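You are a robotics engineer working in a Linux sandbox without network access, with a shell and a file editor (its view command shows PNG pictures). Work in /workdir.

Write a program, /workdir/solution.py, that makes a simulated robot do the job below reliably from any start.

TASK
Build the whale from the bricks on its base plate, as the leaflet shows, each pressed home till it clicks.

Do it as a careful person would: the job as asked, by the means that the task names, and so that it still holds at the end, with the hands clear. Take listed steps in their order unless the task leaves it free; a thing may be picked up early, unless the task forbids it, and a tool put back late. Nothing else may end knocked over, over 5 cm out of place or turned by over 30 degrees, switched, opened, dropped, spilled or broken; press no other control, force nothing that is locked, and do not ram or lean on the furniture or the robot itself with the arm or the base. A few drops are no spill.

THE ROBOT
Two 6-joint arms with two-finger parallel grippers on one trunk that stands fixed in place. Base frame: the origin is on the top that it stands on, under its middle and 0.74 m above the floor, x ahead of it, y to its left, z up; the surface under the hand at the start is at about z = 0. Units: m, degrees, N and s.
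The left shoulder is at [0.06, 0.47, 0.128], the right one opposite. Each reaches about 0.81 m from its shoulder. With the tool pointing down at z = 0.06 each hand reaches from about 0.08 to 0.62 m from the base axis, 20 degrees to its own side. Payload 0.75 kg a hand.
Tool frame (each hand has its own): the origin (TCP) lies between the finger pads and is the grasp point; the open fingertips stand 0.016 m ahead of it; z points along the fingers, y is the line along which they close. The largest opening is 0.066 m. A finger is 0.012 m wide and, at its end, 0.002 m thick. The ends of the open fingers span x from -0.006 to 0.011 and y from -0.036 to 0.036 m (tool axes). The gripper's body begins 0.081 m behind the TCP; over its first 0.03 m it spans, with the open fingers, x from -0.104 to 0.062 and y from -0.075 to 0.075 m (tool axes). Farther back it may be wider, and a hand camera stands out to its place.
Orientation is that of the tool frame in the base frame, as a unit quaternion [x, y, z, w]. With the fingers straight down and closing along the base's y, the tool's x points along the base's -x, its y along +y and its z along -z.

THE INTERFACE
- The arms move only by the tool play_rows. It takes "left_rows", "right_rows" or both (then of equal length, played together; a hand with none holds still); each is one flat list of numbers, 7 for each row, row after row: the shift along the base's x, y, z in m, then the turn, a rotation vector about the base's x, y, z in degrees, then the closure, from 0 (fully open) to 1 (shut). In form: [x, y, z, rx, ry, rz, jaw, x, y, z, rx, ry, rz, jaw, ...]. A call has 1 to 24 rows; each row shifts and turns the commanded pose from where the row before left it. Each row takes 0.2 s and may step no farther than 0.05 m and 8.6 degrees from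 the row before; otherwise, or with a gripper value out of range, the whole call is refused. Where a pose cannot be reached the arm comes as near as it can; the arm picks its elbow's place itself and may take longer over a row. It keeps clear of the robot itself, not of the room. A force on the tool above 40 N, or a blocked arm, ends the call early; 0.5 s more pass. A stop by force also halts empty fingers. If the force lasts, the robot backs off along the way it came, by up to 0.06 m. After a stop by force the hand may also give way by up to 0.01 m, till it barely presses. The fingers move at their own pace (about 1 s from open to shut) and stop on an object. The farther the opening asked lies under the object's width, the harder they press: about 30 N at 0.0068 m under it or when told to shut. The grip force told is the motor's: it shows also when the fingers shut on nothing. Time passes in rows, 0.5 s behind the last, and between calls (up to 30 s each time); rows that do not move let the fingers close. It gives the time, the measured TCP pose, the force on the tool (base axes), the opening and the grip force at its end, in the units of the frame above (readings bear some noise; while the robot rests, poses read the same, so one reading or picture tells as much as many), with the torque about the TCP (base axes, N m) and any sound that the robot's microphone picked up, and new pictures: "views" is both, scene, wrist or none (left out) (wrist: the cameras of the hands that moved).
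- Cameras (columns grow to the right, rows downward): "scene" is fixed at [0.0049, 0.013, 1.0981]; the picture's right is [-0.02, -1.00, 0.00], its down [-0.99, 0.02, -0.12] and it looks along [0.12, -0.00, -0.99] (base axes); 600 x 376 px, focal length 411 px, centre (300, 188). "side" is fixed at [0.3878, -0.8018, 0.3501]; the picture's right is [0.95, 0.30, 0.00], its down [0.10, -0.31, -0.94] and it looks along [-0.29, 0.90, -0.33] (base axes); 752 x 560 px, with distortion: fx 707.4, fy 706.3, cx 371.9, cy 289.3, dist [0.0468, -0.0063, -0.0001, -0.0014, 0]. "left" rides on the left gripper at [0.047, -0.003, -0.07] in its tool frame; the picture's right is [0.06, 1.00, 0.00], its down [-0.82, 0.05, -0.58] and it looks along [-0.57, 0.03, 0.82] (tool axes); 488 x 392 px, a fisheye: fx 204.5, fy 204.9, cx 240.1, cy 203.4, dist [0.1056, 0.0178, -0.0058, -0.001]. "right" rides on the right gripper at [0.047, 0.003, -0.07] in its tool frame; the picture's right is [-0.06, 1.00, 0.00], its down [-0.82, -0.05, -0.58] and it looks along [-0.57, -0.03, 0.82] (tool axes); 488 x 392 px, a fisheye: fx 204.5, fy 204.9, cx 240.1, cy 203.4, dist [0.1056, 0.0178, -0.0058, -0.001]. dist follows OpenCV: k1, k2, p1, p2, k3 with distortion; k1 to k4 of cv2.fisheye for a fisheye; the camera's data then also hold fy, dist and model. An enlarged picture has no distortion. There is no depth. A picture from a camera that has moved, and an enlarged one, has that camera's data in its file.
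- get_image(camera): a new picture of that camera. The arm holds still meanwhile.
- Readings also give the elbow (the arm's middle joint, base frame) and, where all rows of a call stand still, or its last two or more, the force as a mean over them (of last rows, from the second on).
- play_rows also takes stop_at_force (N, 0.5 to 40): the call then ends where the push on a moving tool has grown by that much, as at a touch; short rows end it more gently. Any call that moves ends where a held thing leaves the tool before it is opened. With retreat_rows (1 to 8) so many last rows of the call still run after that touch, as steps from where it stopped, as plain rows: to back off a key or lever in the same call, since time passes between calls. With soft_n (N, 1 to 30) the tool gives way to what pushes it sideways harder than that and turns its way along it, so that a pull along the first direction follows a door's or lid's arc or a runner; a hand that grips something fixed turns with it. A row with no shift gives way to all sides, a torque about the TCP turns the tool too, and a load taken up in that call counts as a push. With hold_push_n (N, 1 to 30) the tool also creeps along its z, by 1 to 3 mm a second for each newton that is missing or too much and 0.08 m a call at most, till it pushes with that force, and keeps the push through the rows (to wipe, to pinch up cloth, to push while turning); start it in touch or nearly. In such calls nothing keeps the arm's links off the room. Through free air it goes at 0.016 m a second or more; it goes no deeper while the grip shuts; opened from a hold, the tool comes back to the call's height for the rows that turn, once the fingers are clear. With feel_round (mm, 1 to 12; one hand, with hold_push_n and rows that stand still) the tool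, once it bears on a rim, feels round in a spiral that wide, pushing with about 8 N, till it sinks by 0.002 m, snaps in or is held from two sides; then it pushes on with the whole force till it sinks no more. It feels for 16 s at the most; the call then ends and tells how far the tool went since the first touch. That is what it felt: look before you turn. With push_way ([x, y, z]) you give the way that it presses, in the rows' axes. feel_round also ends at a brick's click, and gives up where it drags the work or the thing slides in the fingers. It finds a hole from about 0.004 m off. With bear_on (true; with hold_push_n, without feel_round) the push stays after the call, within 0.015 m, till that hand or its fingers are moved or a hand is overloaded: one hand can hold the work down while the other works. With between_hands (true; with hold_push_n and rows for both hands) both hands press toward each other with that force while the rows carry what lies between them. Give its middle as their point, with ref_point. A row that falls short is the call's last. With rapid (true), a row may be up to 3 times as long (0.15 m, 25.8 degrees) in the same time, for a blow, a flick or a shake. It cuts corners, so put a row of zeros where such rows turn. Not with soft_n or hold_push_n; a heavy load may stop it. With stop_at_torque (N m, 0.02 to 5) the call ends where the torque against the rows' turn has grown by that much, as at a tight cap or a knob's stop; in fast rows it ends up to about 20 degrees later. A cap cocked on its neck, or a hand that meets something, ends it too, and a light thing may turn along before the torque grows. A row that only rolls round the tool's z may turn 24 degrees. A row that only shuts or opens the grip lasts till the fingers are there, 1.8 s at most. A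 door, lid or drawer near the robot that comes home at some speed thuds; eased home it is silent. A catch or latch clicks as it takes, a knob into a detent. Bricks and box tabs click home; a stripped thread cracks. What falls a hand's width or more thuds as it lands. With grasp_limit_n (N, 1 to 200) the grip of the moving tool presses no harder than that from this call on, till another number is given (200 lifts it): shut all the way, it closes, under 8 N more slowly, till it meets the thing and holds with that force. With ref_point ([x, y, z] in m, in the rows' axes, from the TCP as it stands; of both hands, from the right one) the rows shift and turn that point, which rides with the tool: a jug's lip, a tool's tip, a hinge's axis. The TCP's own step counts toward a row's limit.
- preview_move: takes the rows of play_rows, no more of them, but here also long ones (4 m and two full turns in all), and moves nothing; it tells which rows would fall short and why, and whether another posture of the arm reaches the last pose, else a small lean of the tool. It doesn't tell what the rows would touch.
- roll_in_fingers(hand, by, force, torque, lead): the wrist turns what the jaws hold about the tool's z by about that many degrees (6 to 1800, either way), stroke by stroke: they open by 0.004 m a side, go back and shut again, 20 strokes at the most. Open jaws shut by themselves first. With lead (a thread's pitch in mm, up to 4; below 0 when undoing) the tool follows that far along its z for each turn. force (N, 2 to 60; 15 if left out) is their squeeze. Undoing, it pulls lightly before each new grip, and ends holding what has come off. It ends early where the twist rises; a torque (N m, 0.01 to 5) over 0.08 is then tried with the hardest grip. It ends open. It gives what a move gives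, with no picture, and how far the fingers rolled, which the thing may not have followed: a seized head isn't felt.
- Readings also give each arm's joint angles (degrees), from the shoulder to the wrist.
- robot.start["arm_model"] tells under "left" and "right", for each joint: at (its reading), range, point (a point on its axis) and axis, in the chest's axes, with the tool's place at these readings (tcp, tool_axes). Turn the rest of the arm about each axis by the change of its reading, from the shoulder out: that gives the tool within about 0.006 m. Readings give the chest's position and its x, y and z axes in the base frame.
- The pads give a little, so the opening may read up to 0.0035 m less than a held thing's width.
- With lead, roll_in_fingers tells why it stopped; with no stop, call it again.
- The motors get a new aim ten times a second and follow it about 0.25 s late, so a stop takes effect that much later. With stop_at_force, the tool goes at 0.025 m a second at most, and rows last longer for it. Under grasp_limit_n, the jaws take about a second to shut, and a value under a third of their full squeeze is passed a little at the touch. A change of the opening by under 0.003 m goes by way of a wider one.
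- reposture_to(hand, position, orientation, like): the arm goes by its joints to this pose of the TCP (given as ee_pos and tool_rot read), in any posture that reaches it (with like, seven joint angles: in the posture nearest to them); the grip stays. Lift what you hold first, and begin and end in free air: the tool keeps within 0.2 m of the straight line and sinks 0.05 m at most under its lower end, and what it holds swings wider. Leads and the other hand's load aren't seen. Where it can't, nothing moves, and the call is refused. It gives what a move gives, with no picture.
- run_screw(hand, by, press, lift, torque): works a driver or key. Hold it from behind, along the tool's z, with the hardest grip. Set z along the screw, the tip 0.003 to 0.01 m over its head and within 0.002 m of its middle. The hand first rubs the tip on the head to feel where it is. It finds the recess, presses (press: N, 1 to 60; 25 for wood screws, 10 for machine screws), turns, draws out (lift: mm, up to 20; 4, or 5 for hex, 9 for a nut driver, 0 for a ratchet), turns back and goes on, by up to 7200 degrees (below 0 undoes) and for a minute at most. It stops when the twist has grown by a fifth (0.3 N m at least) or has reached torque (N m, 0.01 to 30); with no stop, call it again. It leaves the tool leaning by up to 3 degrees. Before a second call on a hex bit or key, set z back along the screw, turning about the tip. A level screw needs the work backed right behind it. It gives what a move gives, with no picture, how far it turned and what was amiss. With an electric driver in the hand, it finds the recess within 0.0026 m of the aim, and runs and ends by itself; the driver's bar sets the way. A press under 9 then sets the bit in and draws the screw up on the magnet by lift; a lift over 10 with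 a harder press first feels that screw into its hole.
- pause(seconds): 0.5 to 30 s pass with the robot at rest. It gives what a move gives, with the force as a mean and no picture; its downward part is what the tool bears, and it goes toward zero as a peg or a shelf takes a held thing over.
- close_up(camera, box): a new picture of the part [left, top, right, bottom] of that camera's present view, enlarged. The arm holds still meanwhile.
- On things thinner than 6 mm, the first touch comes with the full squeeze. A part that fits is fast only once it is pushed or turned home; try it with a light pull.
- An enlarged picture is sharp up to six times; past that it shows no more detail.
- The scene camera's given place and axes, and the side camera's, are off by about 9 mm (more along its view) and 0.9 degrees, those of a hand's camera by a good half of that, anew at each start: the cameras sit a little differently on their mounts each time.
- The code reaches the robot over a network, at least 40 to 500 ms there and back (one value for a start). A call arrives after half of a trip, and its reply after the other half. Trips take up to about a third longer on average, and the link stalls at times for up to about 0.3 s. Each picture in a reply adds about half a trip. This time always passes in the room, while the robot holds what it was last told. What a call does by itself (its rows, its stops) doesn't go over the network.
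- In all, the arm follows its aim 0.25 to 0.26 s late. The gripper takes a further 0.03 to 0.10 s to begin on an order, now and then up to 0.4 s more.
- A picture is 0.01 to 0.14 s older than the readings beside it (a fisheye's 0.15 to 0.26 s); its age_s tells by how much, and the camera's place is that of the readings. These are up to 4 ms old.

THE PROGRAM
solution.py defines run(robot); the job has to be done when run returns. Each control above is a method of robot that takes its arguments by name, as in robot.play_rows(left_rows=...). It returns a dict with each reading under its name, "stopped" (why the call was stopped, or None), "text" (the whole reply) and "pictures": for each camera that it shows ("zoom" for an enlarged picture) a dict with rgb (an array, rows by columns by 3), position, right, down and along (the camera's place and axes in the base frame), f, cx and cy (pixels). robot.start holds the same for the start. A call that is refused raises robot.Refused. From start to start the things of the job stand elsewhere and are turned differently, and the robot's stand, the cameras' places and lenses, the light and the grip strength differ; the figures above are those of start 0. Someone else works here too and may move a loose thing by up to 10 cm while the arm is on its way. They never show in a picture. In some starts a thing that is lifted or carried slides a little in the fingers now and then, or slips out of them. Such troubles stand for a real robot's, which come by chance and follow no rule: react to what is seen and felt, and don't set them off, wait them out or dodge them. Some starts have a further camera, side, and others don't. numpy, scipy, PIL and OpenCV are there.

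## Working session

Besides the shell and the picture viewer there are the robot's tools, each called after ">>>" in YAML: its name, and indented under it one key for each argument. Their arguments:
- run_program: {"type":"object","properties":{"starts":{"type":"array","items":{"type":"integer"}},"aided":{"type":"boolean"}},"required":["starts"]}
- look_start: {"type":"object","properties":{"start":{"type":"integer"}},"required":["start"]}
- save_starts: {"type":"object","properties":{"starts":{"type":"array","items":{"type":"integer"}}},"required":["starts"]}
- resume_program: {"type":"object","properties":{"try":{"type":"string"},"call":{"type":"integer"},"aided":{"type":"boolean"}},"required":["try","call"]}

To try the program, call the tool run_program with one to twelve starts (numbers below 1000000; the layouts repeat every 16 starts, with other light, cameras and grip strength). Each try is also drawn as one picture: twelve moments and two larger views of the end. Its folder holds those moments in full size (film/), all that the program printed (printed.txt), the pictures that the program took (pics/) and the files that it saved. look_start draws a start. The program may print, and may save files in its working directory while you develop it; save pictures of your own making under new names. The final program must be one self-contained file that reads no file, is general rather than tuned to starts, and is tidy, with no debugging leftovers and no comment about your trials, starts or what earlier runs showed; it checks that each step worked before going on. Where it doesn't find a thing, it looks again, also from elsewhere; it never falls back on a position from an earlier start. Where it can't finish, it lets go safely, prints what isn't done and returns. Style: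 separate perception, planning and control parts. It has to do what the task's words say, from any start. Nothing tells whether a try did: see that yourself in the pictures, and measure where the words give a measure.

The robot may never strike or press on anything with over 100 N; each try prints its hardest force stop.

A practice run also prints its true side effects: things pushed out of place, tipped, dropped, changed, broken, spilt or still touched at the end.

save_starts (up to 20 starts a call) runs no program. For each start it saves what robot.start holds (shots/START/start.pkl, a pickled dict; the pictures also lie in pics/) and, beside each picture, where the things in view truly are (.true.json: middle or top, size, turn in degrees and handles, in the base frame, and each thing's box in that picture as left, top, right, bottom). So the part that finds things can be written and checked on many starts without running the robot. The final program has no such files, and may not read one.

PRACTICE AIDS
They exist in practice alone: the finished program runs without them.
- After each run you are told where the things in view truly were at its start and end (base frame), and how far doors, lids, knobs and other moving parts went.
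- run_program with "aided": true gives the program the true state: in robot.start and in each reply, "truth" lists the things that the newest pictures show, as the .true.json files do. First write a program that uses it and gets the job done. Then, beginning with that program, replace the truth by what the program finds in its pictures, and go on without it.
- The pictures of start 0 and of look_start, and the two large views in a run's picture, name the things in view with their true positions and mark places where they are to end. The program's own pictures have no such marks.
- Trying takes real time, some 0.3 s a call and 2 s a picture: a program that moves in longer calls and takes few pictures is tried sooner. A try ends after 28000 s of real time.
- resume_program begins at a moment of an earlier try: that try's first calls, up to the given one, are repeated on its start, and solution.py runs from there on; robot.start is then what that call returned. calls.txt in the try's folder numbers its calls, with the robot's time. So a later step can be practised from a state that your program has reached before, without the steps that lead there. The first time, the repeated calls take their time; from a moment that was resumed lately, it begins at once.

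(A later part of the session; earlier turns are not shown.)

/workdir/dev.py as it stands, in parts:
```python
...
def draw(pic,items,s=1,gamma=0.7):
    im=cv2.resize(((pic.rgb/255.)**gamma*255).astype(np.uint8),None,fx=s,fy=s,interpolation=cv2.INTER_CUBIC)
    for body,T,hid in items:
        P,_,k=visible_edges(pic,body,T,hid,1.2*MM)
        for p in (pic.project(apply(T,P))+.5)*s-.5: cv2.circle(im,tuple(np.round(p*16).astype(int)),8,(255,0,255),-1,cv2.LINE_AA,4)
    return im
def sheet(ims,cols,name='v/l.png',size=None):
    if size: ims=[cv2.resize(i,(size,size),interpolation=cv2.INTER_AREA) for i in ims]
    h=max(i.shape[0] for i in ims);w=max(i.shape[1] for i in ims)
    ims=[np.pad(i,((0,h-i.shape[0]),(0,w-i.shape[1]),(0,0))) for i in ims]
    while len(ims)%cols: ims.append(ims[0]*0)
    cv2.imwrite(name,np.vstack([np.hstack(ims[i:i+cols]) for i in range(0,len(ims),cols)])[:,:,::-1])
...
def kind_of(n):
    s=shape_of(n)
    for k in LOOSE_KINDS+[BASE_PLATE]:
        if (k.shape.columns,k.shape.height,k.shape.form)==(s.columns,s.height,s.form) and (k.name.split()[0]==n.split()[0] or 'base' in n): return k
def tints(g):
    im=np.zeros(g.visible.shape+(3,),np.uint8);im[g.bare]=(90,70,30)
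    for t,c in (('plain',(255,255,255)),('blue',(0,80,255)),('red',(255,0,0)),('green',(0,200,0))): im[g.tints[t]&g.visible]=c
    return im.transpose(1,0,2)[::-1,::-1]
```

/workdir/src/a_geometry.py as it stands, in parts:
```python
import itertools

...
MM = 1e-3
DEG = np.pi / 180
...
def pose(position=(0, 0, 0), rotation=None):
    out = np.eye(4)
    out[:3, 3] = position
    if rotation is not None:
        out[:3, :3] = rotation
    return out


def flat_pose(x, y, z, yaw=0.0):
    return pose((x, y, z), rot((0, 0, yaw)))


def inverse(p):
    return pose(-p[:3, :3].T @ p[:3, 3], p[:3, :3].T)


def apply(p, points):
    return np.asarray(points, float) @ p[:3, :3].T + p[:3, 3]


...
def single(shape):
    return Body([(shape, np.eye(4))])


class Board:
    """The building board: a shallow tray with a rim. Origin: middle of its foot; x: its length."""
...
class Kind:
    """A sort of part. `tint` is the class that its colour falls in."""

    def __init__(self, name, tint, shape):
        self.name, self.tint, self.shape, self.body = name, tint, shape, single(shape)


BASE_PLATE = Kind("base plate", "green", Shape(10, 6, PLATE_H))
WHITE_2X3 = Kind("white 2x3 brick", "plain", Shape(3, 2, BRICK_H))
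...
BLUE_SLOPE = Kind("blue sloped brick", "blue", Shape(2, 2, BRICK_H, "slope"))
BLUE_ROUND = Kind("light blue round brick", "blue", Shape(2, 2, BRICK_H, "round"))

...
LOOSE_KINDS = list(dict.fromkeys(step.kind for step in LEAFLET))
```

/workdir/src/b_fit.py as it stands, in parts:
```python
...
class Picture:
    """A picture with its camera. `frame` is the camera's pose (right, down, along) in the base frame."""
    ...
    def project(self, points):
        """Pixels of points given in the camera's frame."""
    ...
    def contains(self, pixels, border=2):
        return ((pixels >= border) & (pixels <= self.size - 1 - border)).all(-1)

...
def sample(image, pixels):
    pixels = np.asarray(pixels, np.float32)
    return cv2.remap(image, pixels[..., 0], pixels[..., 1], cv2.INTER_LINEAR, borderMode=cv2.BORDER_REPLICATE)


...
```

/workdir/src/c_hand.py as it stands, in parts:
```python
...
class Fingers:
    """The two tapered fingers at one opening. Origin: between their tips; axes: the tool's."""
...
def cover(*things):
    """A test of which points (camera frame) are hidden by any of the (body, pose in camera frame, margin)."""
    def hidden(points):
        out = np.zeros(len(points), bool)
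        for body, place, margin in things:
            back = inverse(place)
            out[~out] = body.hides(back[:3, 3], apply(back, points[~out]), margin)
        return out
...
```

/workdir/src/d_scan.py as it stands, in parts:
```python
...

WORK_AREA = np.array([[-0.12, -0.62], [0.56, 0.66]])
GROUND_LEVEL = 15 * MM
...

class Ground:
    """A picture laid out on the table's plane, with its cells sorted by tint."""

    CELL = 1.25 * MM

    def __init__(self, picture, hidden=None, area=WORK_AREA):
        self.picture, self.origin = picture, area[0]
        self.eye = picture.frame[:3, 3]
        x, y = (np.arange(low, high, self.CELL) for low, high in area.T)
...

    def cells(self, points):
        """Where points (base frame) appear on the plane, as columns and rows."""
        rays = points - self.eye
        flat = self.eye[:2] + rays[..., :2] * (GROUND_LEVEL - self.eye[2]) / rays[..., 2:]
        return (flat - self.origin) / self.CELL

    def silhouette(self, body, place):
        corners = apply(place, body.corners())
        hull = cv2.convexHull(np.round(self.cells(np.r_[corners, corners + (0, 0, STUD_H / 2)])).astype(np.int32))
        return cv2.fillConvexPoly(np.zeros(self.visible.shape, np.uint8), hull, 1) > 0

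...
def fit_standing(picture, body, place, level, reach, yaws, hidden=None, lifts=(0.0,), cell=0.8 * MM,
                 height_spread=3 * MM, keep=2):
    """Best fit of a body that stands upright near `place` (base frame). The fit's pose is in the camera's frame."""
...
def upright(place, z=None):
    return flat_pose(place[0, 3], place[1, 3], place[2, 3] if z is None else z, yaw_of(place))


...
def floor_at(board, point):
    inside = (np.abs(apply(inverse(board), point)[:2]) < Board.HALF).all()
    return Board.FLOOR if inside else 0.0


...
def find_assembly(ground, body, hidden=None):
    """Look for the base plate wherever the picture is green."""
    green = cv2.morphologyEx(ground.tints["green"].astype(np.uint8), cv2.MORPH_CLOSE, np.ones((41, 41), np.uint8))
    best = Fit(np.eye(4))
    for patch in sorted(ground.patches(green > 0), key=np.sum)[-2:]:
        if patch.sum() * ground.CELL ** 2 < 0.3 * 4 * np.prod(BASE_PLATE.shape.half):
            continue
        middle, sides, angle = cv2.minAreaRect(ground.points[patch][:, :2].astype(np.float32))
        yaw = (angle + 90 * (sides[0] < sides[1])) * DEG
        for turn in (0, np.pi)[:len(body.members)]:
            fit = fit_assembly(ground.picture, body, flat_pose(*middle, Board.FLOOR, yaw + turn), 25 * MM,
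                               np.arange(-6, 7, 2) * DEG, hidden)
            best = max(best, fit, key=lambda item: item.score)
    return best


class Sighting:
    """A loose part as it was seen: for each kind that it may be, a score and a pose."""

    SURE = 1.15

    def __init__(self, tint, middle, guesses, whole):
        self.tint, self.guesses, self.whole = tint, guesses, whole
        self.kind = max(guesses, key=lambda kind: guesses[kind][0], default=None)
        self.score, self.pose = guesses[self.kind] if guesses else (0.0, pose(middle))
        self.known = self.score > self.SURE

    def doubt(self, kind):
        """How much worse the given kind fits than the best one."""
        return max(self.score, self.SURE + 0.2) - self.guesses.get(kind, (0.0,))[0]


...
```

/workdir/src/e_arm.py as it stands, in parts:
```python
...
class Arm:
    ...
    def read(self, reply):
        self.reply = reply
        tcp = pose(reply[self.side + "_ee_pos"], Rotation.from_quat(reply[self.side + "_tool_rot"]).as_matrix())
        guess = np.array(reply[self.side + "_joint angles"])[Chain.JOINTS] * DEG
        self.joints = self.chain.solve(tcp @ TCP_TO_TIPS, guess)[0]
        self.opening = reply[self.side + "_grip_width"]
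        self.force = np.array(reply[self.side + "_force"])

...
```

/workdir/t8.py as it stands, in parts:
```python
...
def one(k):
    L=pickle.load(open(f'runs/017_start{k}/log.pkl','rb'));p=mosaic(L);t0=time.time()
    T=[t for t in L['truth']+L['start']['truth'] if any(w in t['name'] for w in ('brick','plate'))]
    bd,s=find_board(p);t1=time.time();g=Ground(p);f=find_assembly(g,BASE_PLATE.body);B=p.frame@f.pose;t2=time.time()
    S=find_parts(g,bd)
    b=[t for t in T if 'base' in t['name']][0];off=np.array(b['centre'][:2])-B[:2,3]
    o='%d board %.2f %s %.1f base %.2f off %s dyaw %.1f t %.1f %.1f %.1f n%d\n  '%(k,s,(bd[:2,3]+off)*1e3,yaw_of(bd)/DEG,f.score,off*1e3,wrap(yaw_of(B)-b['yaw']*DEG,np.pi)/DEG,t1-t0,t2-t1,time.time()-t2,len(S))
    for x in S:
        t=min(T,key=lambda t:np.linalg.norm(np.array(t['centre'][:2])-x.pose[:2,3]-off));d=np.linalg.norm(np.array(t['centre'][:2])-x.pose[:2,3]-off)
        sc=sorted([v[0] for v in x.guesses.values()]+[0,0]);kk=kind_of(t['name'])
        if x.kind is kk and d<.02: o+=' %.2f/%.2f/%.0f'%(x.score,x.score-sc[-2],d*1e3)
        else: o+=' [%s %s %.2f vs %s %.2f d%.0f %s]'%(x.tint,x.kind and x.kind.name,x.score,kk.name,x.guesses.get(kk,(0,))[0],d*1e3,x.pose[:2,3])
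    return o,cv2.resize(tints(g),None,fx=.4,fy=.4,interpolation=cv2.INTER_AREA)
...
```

```bash
cd /workdir && python - <<'EOF'
s=open('src/a_geometry.py').read()
s=s.replace('''    """A sort of part. `tint` is the class that its colour falls in."""

    def __init__(self, name, tint, shape):
        self.name, self.tint, self.shape, self.body = name, tint, shape, single(shape)
''','''    """A sort of part."""

    def __init__(self, colour, name, shape):
        self.colour, self.name, self.shape, self.body = colour, colour + " " + name, shape, single(shape)
''')
import re
s=s.replace('Kind("base plate", "green"','Kind("green", "base plate"').replace('Kind("light blue round brick", "blue"','Kind("light blue", "round brick"')
s=re.sub(r'Kind\("(white|grey|red|blue) ([^"]+)", "\w+"',r'Kind("\1", "\2"',s)
open('src/a_geometry.py','w').write(s)
s=open('src/d_scan.py').read()
a=s.index('class Ground:');b=s.index('    def cells(')
s=s[:a]+'''# Colours as log(red/green), log(blue/green) and log brightness, each relative to the wood and the board.
# Every colour runs from how it looks in shade to how it looks in glare.
COLOURS = {
    "white": [(-0.15, 0.25, 0.15), (-0.13, 0.25, 0.7)],
    "grey": [(-0.2, 0.3, -0.5), (-0.2, 0.3, -0.1), (-0.17, 0.3, 0.1)],
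    "red": [(1.3, 0.25, -0.9), (0.65, 0.25, -0.3), (0.1, 0.22, 0.4)],
    "blue": [(-1.3, 1.2, -1.3), (-0.7, 1.0, -0.6), (-0.4, 0.8, -0.25), (-0.25, 0.48, 0.1)],
    "light blue": [(-0.8, 0.65, -0.3), (-0.5, 0.5, 0.1), (-0.32, 0.4, 0.45)],
}
COLOUR_SPREAD = np.array([0.1, 0.1, 0.25])


def colour_distance(tints, colour):
    stops = np.array(COLOURS[colour])
    track = np.concatenate([np.linspace(p, q, 6) for p, q in zip(stops, stops[1:])])
    return np.linalg.norm((np.asarray(tints)[..., None, :] - track) / COLOUR_SPREAD, axis=-1).min(-1)


class Ground:
    """A picture laid out on the table's plane, with its cells sorted into bare, green and other."""

    CELL = 1.25 * MM

    def __init__(self, picture, hidden=None, area=WORK_AREA):
        self.picture, self.eye = picture, picture.frame[:3, 3]
        x, y = (np.arange(low, high, self.CELL) for low, high in np.transpose(area))
        self.points = np.dstack([*np.meshgrid(x, y), np.full((len(y), len(x)), GROUND_LEVEL)])
        seen = apply(inverse(picture.frame), self.points)
        pixels = picture.project(seen)
        self.visible = picture.contains(pixels) & (seen[..., 2] > 0)
        if hidden is not None:
            coarse = self.visible[::3, ::3].copy()
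            coarse[coarse] = ~hidden(seen[::3, ::3][coarse])
            self.visible &= np.repeat(np.repeat(coarse, 3, 0), 3, 1)[:len(y), :len(x)]
        tone = np.log(cv2.GaussianBlur(sample(picture.rgb, pixels).astype(np.float32), (0, 0), 1.0) + 6)
        tints = np.dstack([tone[..., 0] - tone[..., 1], tone[..., 2] - tone[..., 1], tone.mean(2)])
        tan = self.visible & (np.abs(tints[..., 0] - 0.22) < 0.25) & (np.abs(tints[..., 1] + 0.42) < 0.28)
        self.tints = tints - (np.median(tints[tan], 0) if tan.any() else (0.13, -0.3, 4.7))
        red, blue, light = np.moveaxis(self.tints, 2, 0)
        self.green = self.visible & (red < -0.17) & (blue < -0.1)
        self.other = self.visible & (((blue - 0.5 * red > 0.15) & (light > -0.7))
                                     | (blue - red > 0.95) | ((red > 0.2) & (blue > 0.08)))
        self.bare = self.visible & ~self.other & (blue - 0.5 * red < 0.15) & (light > -1.2)

    def around(self, patch, margin=40):
        """The piece of the ground round a patch, and the patch in it."""
        x, y, width, height = cv2.boundingRect(patch.astype(np.uint8))
        window = np.s_[max(y - margin, 0):y + height + margin, max(x - margin, 0):x + width + margin]
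        piece = copy.copy(self)
        for name in ("points", "visible", "tints", "green", "other", "bare"):
            setattr(piece, name, getattr(self, name)[window])
        return piece, patch[window]

'''+s[b:]
s=s.replace("return (flat - self.origin) / self.CELL","return (flat - self.points[0, 0, :2]) / self.CELL")
s=s.replace('ground.tints["green"].astype(np.uint8), cv2','ground.green.astype(np.uint8), cv2')
s=s.replace("WORK_AREA = np.array([[-0.12, -0.62], [0.56, 0.66]])","WORK_AREA = np.array([[-0.1, -0.62], [0.56, 0.66]])")
a=s.index('class Sighting:')
s=s[:a]+'''def grown(mask, cells):
    return cv2.dilate(mask.astype(np.uint8), np.ones((2 * cells + 1,) * 2, np.uint8)) > 0


class Sighting:
    """A loose part as it was seen: for each kind that it may be, a score and a pose."""

    SURE = 1.1

    def __init__(self, middle, tint, guesses, whole):
        self.tint, self.guesses, self.whole = tint, guesses, whole
        self.kind = max(guesses, key=lambda kind: guesses[kind][0], default=None)
        self.score, self.pose = guesses[self.kind] if guesses else (0.0, pose(middle))
        self.known = self.score > self.SURE

    def doubt(self, kind):
        """How unlikely it is that this is a part of the given kind."""
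        if self.known and self.whole:
            return self.score - self.guesses.get(kind, (0.0,))[0]
        return 0.15 + 0.1 * colour_distance(self.tint, kind.colour)


def identify(ground, patch, board, hidden):
    """Try every kind of part on a patch; a score sums how well its edges, silhouette and colour agree."""
    whole = ground.visible[grown(patch, 3)].mean() > 0.97
    floor = floor_at(board, ground.middle(patch, GROUND_LEVEL))
    alike = {colour: (colour_distance(ground.tints[patch][::7], colour) < 3).mean() for colour in COLOURS}
    guesses = {}
    for kind in LOOSE_KINDS:
        shape = kind.shape
        place = pose(np.r_[ground.middle(patch, floor + 0.6 * shape.height)[:2], floor])
        share = patch.sum() / max(ground.silhouette(kind.body, place).sum(), 1)
        if share * alike[kind.colour] < (0.3 if whole else 0.15) or share < (0.55 if whole else 0.3):
            continue
        yaws = np.arange(0, shape.symmetry - 1e-3, min(12 * DEG, 3.5 * MM / shape.half[0]))
        reach = 8 * MM if whole and share < 1.4 else 35 * MM
        fit = fit_standing(ground.picture, kind.body, place, shape.height, reach, yaws, hidden)
        place = ground.picture.frame @ fit.pose
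        outline = ground.silhouette(kind.body, place) & ground.visible
        both = outline & patch
        if both.any():
            off_colour = colour_distance(np.median(ground.tints[both], 0), kind.colour)
            overlap = 0.6 * both.sum() / (outline | patch).sum() + 0.4 * both.sum() / outline.sum()
            guesses[kind] = (fit.score + overlap - 0.03 * min(off_colour, 4) ** 2, upright(place))
    return Sighting(ground.middle(patch, GROUND_LEVEL), np.median(ground.tints[patch], 0), guesses, whole)


def find_parts(ground, board, hidden=None, wanted=lambda point: True):
    """Sightings of the loose parts in the picture; a patch that fits no kind counts only if it lies by itself."""
    sightings = []
    patches = [ground.around(patch) for patch in ground.patches(ground.other)]
    while patches:
        piece, patch = patches.pop()
        middle = piece.middle(patch, GROUND_LEVEL)
        border = grown(patch, 6) & ~grown(patch, 2) & piece.visible
        apart = piece.bare[border].sum() / max(border.sum(), 1)
        behind = apply(inverse(board), middle)[1] > Board.HALF[1] + 10 * MM
        if patch.sum() * piece.CELL ** 2 > 0.009 or behind or apart < 0.55 or not wanted(middle):
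            continue
        sighting = identify(piece, patch, board, hidden)
        if sighting.known:
            taken = grown(piece.silhouette(sighting.kind.body, sighting.pose), 4)
            patches += [(piece, rest) for rest in piece.patches(patch & ~taken)]
        if sighting.known or (apart > 0.9 and patch.sum() * piece.CELL ** 2 < 0.005):
            sightings.append(sighting)
    return sightings
'''
open('src/d_scan.py','w').write(s)
s=open('src/a_geometry.py').read()
open('src/a_geometry.py','w').write(s.replace('import itertools','import copy\nimport itertools'))
s=open('dev.py').read()
s=s.replace("for t,c in (('plain',(255,255,255)),('blue',(0,80,255)),('red',(255,0,0)),('green',(0,200,0))): im[g.tints[t]&g.visible]=c","im[g.other]=255;im[g.green]=(0,200,0)")
s=s.replace("(k.name.split()[0]==n.split()[0] or 'base' in n)","(k.name.split()[0]==n.split()[0] or 'base' in n)")
open('dev.py','w').write(s)
s=open('t8.py').read().replace("%(x.tint,x.kind","%('' if x.whole else 'part',x.kind")
s=s.replace("o+=' %.2f/%.2f/%.0f'%(x.score,x.score-sc[-2],d*1e3)","o+=' %.2f'%(x.score)")
open('t8.py','w').write(s)
EOF
export OMP_NUM_THREADS=1 OPENBLAS_NUM_THREADS=1; python t8.py | cut -c1-900
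```

```text
16 board 0.76 [283.1   22.14] -90.4 base 0.64 off [-3.3  -2.26] dyaw -0.4 t 2.4 1.0 24.4 n12
   1.55 1.45 1.57 1.63 1.46 1.56 1.63 1.64 1.60 1.49 1.59 1.39
18 board 0.82 [335.35  21.97] -90.0 base 0.80 off [  8.95 -14.03] dyaw -0.4 t 2.1 1.0 22.6 n13
   1.49 1.62 1.64 1.66 1.65 1.52 1.54 [ grey 2x6 plate 0.80 vs white 2x4 brick 0.73 d222 [-0.11  0.18]] 1.50 1.66 1.64 1.54 1.58
20 board 0.72 [285.97   6.68] -90.0 base 0.71 off [-7.23 -0.52] dyaw 0.5 t 2.5 1.4 20.3 n12
   1.53 [ grey 2x4 plate 1.62 vs white 2x4 brick 1.61 d0 [0.34 0.32]] 1.60 1.45 1.62 1.67 1.60 1.66 1.55 1.55 1.65 1.44
21 board 0.75 [338.31 -81.69] -89.8 base 0.77 off [ 4.71 15.11] dyaw 0.2 t 2.0 0.7 17.9 n13
   1.57 1.51 1.62 1.57 1.53 1.51 [ grey 2x6 plate 0.78 vs blue sloped brick 0.48 d266 [-0.11  0.19]] 1.57 1.43 [ blue sloped brick 1.58 vs blue 2x2 brick 1.52 d6 [ 0.09 -0.2 ]] 1.51 1.59 1.38
22 board 0.83 [283.14 -26.21] -88.8 base 0.76 off [-23.74 -33.49] dyaw 1.0 t 2.3 1.0 18.4 n12
   1.70 1.58 1.68 1.53 1.61 1.59 1.65 1.48 1.59 1.51 1.59 1.63
24 board 0.81 [336.85  18.74] -90.8 base 0.72 off [ 6.05 19.54] dyaw -0.4 t 2.5 1.4 23.4 n11
   1.64 1.68 1.56 1.71 1.59 1.56 1.55 1.54 1.57 1.62 1.62
26 board 0.86 [341.09   6.98] -91.8 base 0.60 off [17.53 -7.9 ] dyaw -1.3 t 2.1 0.7 19.1 n13
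   [ white round plate 1.20 vs white 2x3 brick 1.18 d10 [0.24 0.47]] 1.38 1.52 1.49 1.63 1.58 [ grey 2x6 plate 0.53 vs light blue round brick -0.37 d221 [-0.11  0.22]] 1.49 1.47 1.53 1.53 [ blue 2x4 plate 1.39 vs blue 2x4 brick 1.37 d12 [ 0.39 -0.26]] 1.48
28 board 0.75 [335.05  53.8 ] -88.4 base 0.75 off [21.41 -1.13] dyaw 0.3 t 2.3 0.9 16.0 n12
   1.35 1.56 1.54 1.68 1.58 1.62 1.57 1.54 1.67 1.65 1.58 1.59
29 board 0.75 [335.3  -76.01] -89.6 base 0.64 off [ 8.9  -5.21] dyaw 0.6 t 1.9 0.9 19.8 n13
   1.54 1.48 1.51 1.47 1.56 1.50 1.49 [ blue sloped brick 1.49 vs blue 2x2 brick 1.45 d1 [ 0.22 -0.03]] 1.57 1.36 [ white 2x4 brick 0.67 vs grey 2x6 plate 0.64 d229 [-0.11 -0.27]] 1.50 1.46
31 board 0.77 [280.06  71.78] -90.8 base 0.67 off [-26.42  -6.33] dyaw 0.3 t 2.0 0.8 14.3 n11
   1.61 1.45 1.49 1.62 1.49 [ blue 2x4 plate 1.52 vs blue 2x4 brick 1.48 d0 [0.21 0.  ]] 1.51 1.48 1.35 1.58 1.52
```

```bash
cd /workdir && python - <<'EOF'
s=open('src/d_scan.py').read()
s=s.replace("[[-0.1, -0.62]","[[-0.08, -0.62]")
s=s.replace('''            guesses[kind] = (fit.score + overlap - 0.03''','''            studs = 0.08 * len(shape.studs) * (fit.kind_scores[1] - 0.35)
            guesses[kind] = (fit.score + overlap + studs - 0.03''')
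s=s.replace("its edges, silhouette and colour","edges, silhouette, studs and colour")
s=s.replace("if sighting.known or (apart > 0.9 and","if sighting.known or (apart > 0.9 and middle[0] > WORK_AREA[0, 0] + 0.03 and")
open('src/d_scan.py','w').write(s)
EOF
cat > t9.py <<'EOF'
from dev import *
from multiprocessing import Pool
cv2.setNumThreads(1)
def one(k):
    L=pickle.load(open(f'runs/017_start{k}/log.pkl','rb'));o='';ims=[]
    T=[t for t in L['truth']+L['start']['truth'] if any(w in t['name'] for w in ('brick','plate'))]
    b=[t for t in L['truth']+L['start']['truth'] if 'board' in t['name']][0];bd=flat_pose(*b['centre'][:2],0,b['yaw']*DEG)
    for side,q,w,fr,mount,op in L['hand']:
        p=Picture(q);p.frame=fr;t0=time.time()
        hid=cover((Fingers(op),inverse(mount),2e-3));c=fr[:2,3]
        g=Ground(p,hid,[c-.3,c+.3]);S=find_parts(g,bd,hid);o+='\n%d %s t%.1f'%(k,side,time.time()-t0)
        for x in S:
            t=min(T,key=lambda t:np.linalg.norm(np.array(t['centre'][:2])-x.pose[:2,3]));d=np.linalg.norm(np.array(t['centre'][:2])-x.pose[:2,3]);kk=kind_of(t['name'])
            sc=sorted([v[0] for v in x.guesses.values()]+[0,0])
            if x.kind is kk: o+=' %.2f/%.2f/%.0f'%(x.score,x.score-sc[-2],d*1e3)
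            else: o+=' [%s %s %.2f vs %s %.2f d%.0f]'%('' if x.whole else 'part',x.kind and x.kind.name,x.score,kk.name,x.guesses.get(kk,(0,))[0],d*1e3)
        ims.append(draw(p,[(x.kind.body,inverse(fr)@x.pose,None) for x in S if x.known]))
    return o,ims
R=Pool(2).map(one,(16,18,20,21,22,24,26,28,29,31))
print(''.join(o for o,_ in R))
sheet([i for r in R[:4] for i in r[1]],4,size=300)
EOF
export OMP_NUM_THREADS=1 OPENBLAS_NUM_THREADS=1; python t9.py | cut -c1-900
```

```text
multiprocessing.pool.RemoteTraceback: 
"""
Traceback (most recent call last):
  File "/workdir/t9.py", line 7, in one
    b=[t for t in L['truth']+L['start']['truth'] if 'board' in t['name']][0];bd=flat_pose(*b['centre'][:2],0,b['yaw']*DEG)
      ~~~~~~~~~~~~~~~~~~~~~~~~~~~~~~~~~~~~~~~~~~~~~~~~~~~~~~~~~~~~~~~~~~~^^^
IndexError: list index out of range
"""

The above exception was the direct cause of the following exception:

Traceback (most recent call last):
  File "/workdir/t9.py", line 19, in <module>
    R=Pool(2).map(one,(16,18,20,21,22,24,26,28,29,31))
IndexError: list index out of range
```

View /workdir/v/l.png

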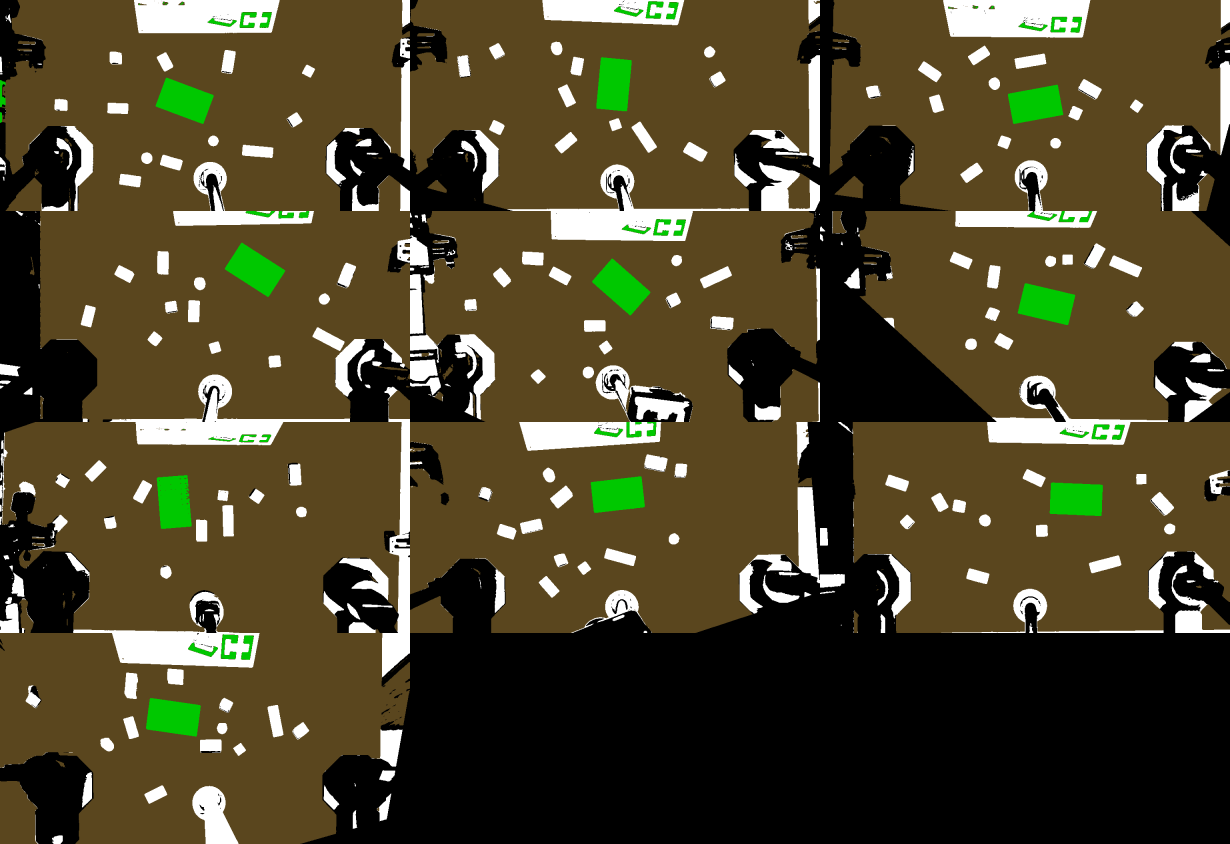

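```bash
cd /workdir && sed -i "s/^    b=\[t for t in L.*/    bd=find_board(mosaic(L))[0]/" t9.py && export OMP_NUM_THREADS=1 OPENBLAS_NUM_THREADS=1; python t9.py | cut -c1-700
```

```text
16 right t0.7 1.66/0.09/10 [ None 0.00 vs red 2x2 plate 0.00 d20]
16 right t1.7 1.64/0.42/6
18 left t1.4 [part None 0.00 vs blue sloped brick 0.00 d7] 1.65/0.17/13 [part white round plate 1.38 vs grey 2x4 plate 0.00 d8]
18 left t4.8 [part grey 2x6 plate 2.22 vs grey 2x4 plate 2.06 d21] 1.63/0.33/12 1.44/1.44/11
20 left t6.8 1.33/1.33/19 1.42/0.13/8 1.52/0.39/8 [part white round plate 1.13 vs grey 2x4 plate 0.00 d15]
20 left t5.1 1.53/0.47/10 1.59/0.34/20 1.44/0.02/3
21 left t6.8 1.67/0.02/11 1.60/0.43/10 1.74/0.40/11 1.46/0.06/14
21 left t1.4 1.47/0.42/12 1.56/0.07/11 1.61/1.61/13
22 left t6.9 [part blue 2x2 brick 1.35 vs blue sloped brick 1.34 d2] 1.47/0.37/0 1.53/0.14/2 [part grey 2x4 plate 0.90 vs white 2x4 brick 0.00 d120]
22 left t3.5 1.72/0.18/3 1.50/0.04/3 1.57/1.57/4
24 left t7.4 1.38/0.03/2 1.46/0.16/7 1.78/0.35/9
24 left t1.9 [part white round plate 0.57 vs white 2x4 brick 0.00 d8] 1.51/0.40/9 1.84/0.43/11 1.31/1.31/8
26 right t1.6 1.73/0.08/8 1.44/0.43/5
26 right t5.9 1.61/0.20/3 1.99/0.18/5
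28 right t2.5 1.51/0.25/14 1.32/0.02/15
28 right t5.0 1.93/0.11/15 1.75/0.67/15
29 left t4.7 1.62/0.33/18 1.53/0.39/7
29 left t4.8 1.85/0.55/8 [part grey 2x6 plate 1.61 vs grey 2x4 plate 1.54 d18] 1.60/0.18/8
31 left t5.9 1.81/0.53/6 1.76/0.20/2 1.63/0.05/12
31 left t2.3 1.69/0.03/2 1.50/0.51/7 1.31/0.36/14
```

```bash
cd /workdir && df -h . | tail -1; du -sh runs
cat > t7.py <<'EOF'
from dev import *
L=pickle.load(open(f'runs/017_start16/log.pkl','rb'))
for side,q,w,fr,mount,op in L['hand']:
    print({k:v for k,v in q.items() if k!='rgb'},q['rgb'].shape);print({k:v for k,v in w.items() if k!='rgb'})
print([k for k in L['start']])
EOF
python t7.py; ls runs/017_start16/pics | head -5; head -3 runs/017_start16/calls.txt; grep -h -i "heard\|stopp" runs/010_start2/printed.txt | cut -c1-300
```

```text
/dev/vda        252G  2.1G   80G   3% /
626M	runs
{'position': array([ 0.15, -0.3 ,  0.21]), 'right': array([0.06, 1.  , 0.  ]), 'down': array([ 0.81, -0.05,  0.58]), 'along': array([ 0.58, -0.03, -0.81]), 'f': 301.7, 'cx': 234.3, 'cy': 378.3, 'age_s': 0.22} (488, 488, 3)
{'position': array([ 0.15, -0.3 ,  0.21]), 'right': array([0.06, 1.  , 0.  ]), 'down': array([ 0.81, -0.05,  0.58]), 'along': array([ 0.58, -0.03, -0.81]), 'f': 204.5, 'cx': 240.1, 'cy': 203.4, 'fy': 204.9, 'dist': array([ 0.11,  0.02, -0.01, -0.  ]), 'model': 'fisheye', 'age_s': 0.24}
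{'position': array([ 0.19, -0.09,  0.2 ]), 'right': array([-0.84,  0.55, -0.01]), 'down': array([0.45, 0.7 , 0.55]), 'along': array([ 0.31,  0.46, -0.83]), 'f': 301.7, 'cx': 234.3, 'cy': 378.3, 'age_s': 0.241} (488, 488, 3)
{'position': array([ 0.19, -0.09,  0.2 ]), 'right': array([-0.84,  0.55, -0.01]), 'down': array([0.45, 0.7 , 0.55]), 'along': array([ 0.31,  0.46, -0.83]), 'f': 204.5, 'cx': 240.1, 'cy': 203.4, 'fy': 204.9, 'dist': array([ 0.11,  0.02, -0.01, -0.  ]), 'model': 'fisheye', 'age_s': 0.241}
['stopped', 'text', 'clock', 'left_ee_pos', 'left_tool_rot', 'left_force', 'left_moment', 'left_grip_width', 'left_gripper_force', 'left_joint angles', 'left_elbow', 'right_ee_pos', 'right_tool_rot', 'right_force', 'right_moment', 'right_grip_width', 'right_gripper_force', 'right_joint angles', 'right_elbow', 'chest position', 'chest axes', 'truth', 'pictures', 'arm_model']
000_left.json
000_left.png
000_right.json
000_right.png
000_scene.json
1 2.2 s play_rows
2 4.8 s play_rows
3 4.9 s get_image
None ['heard: click']
```

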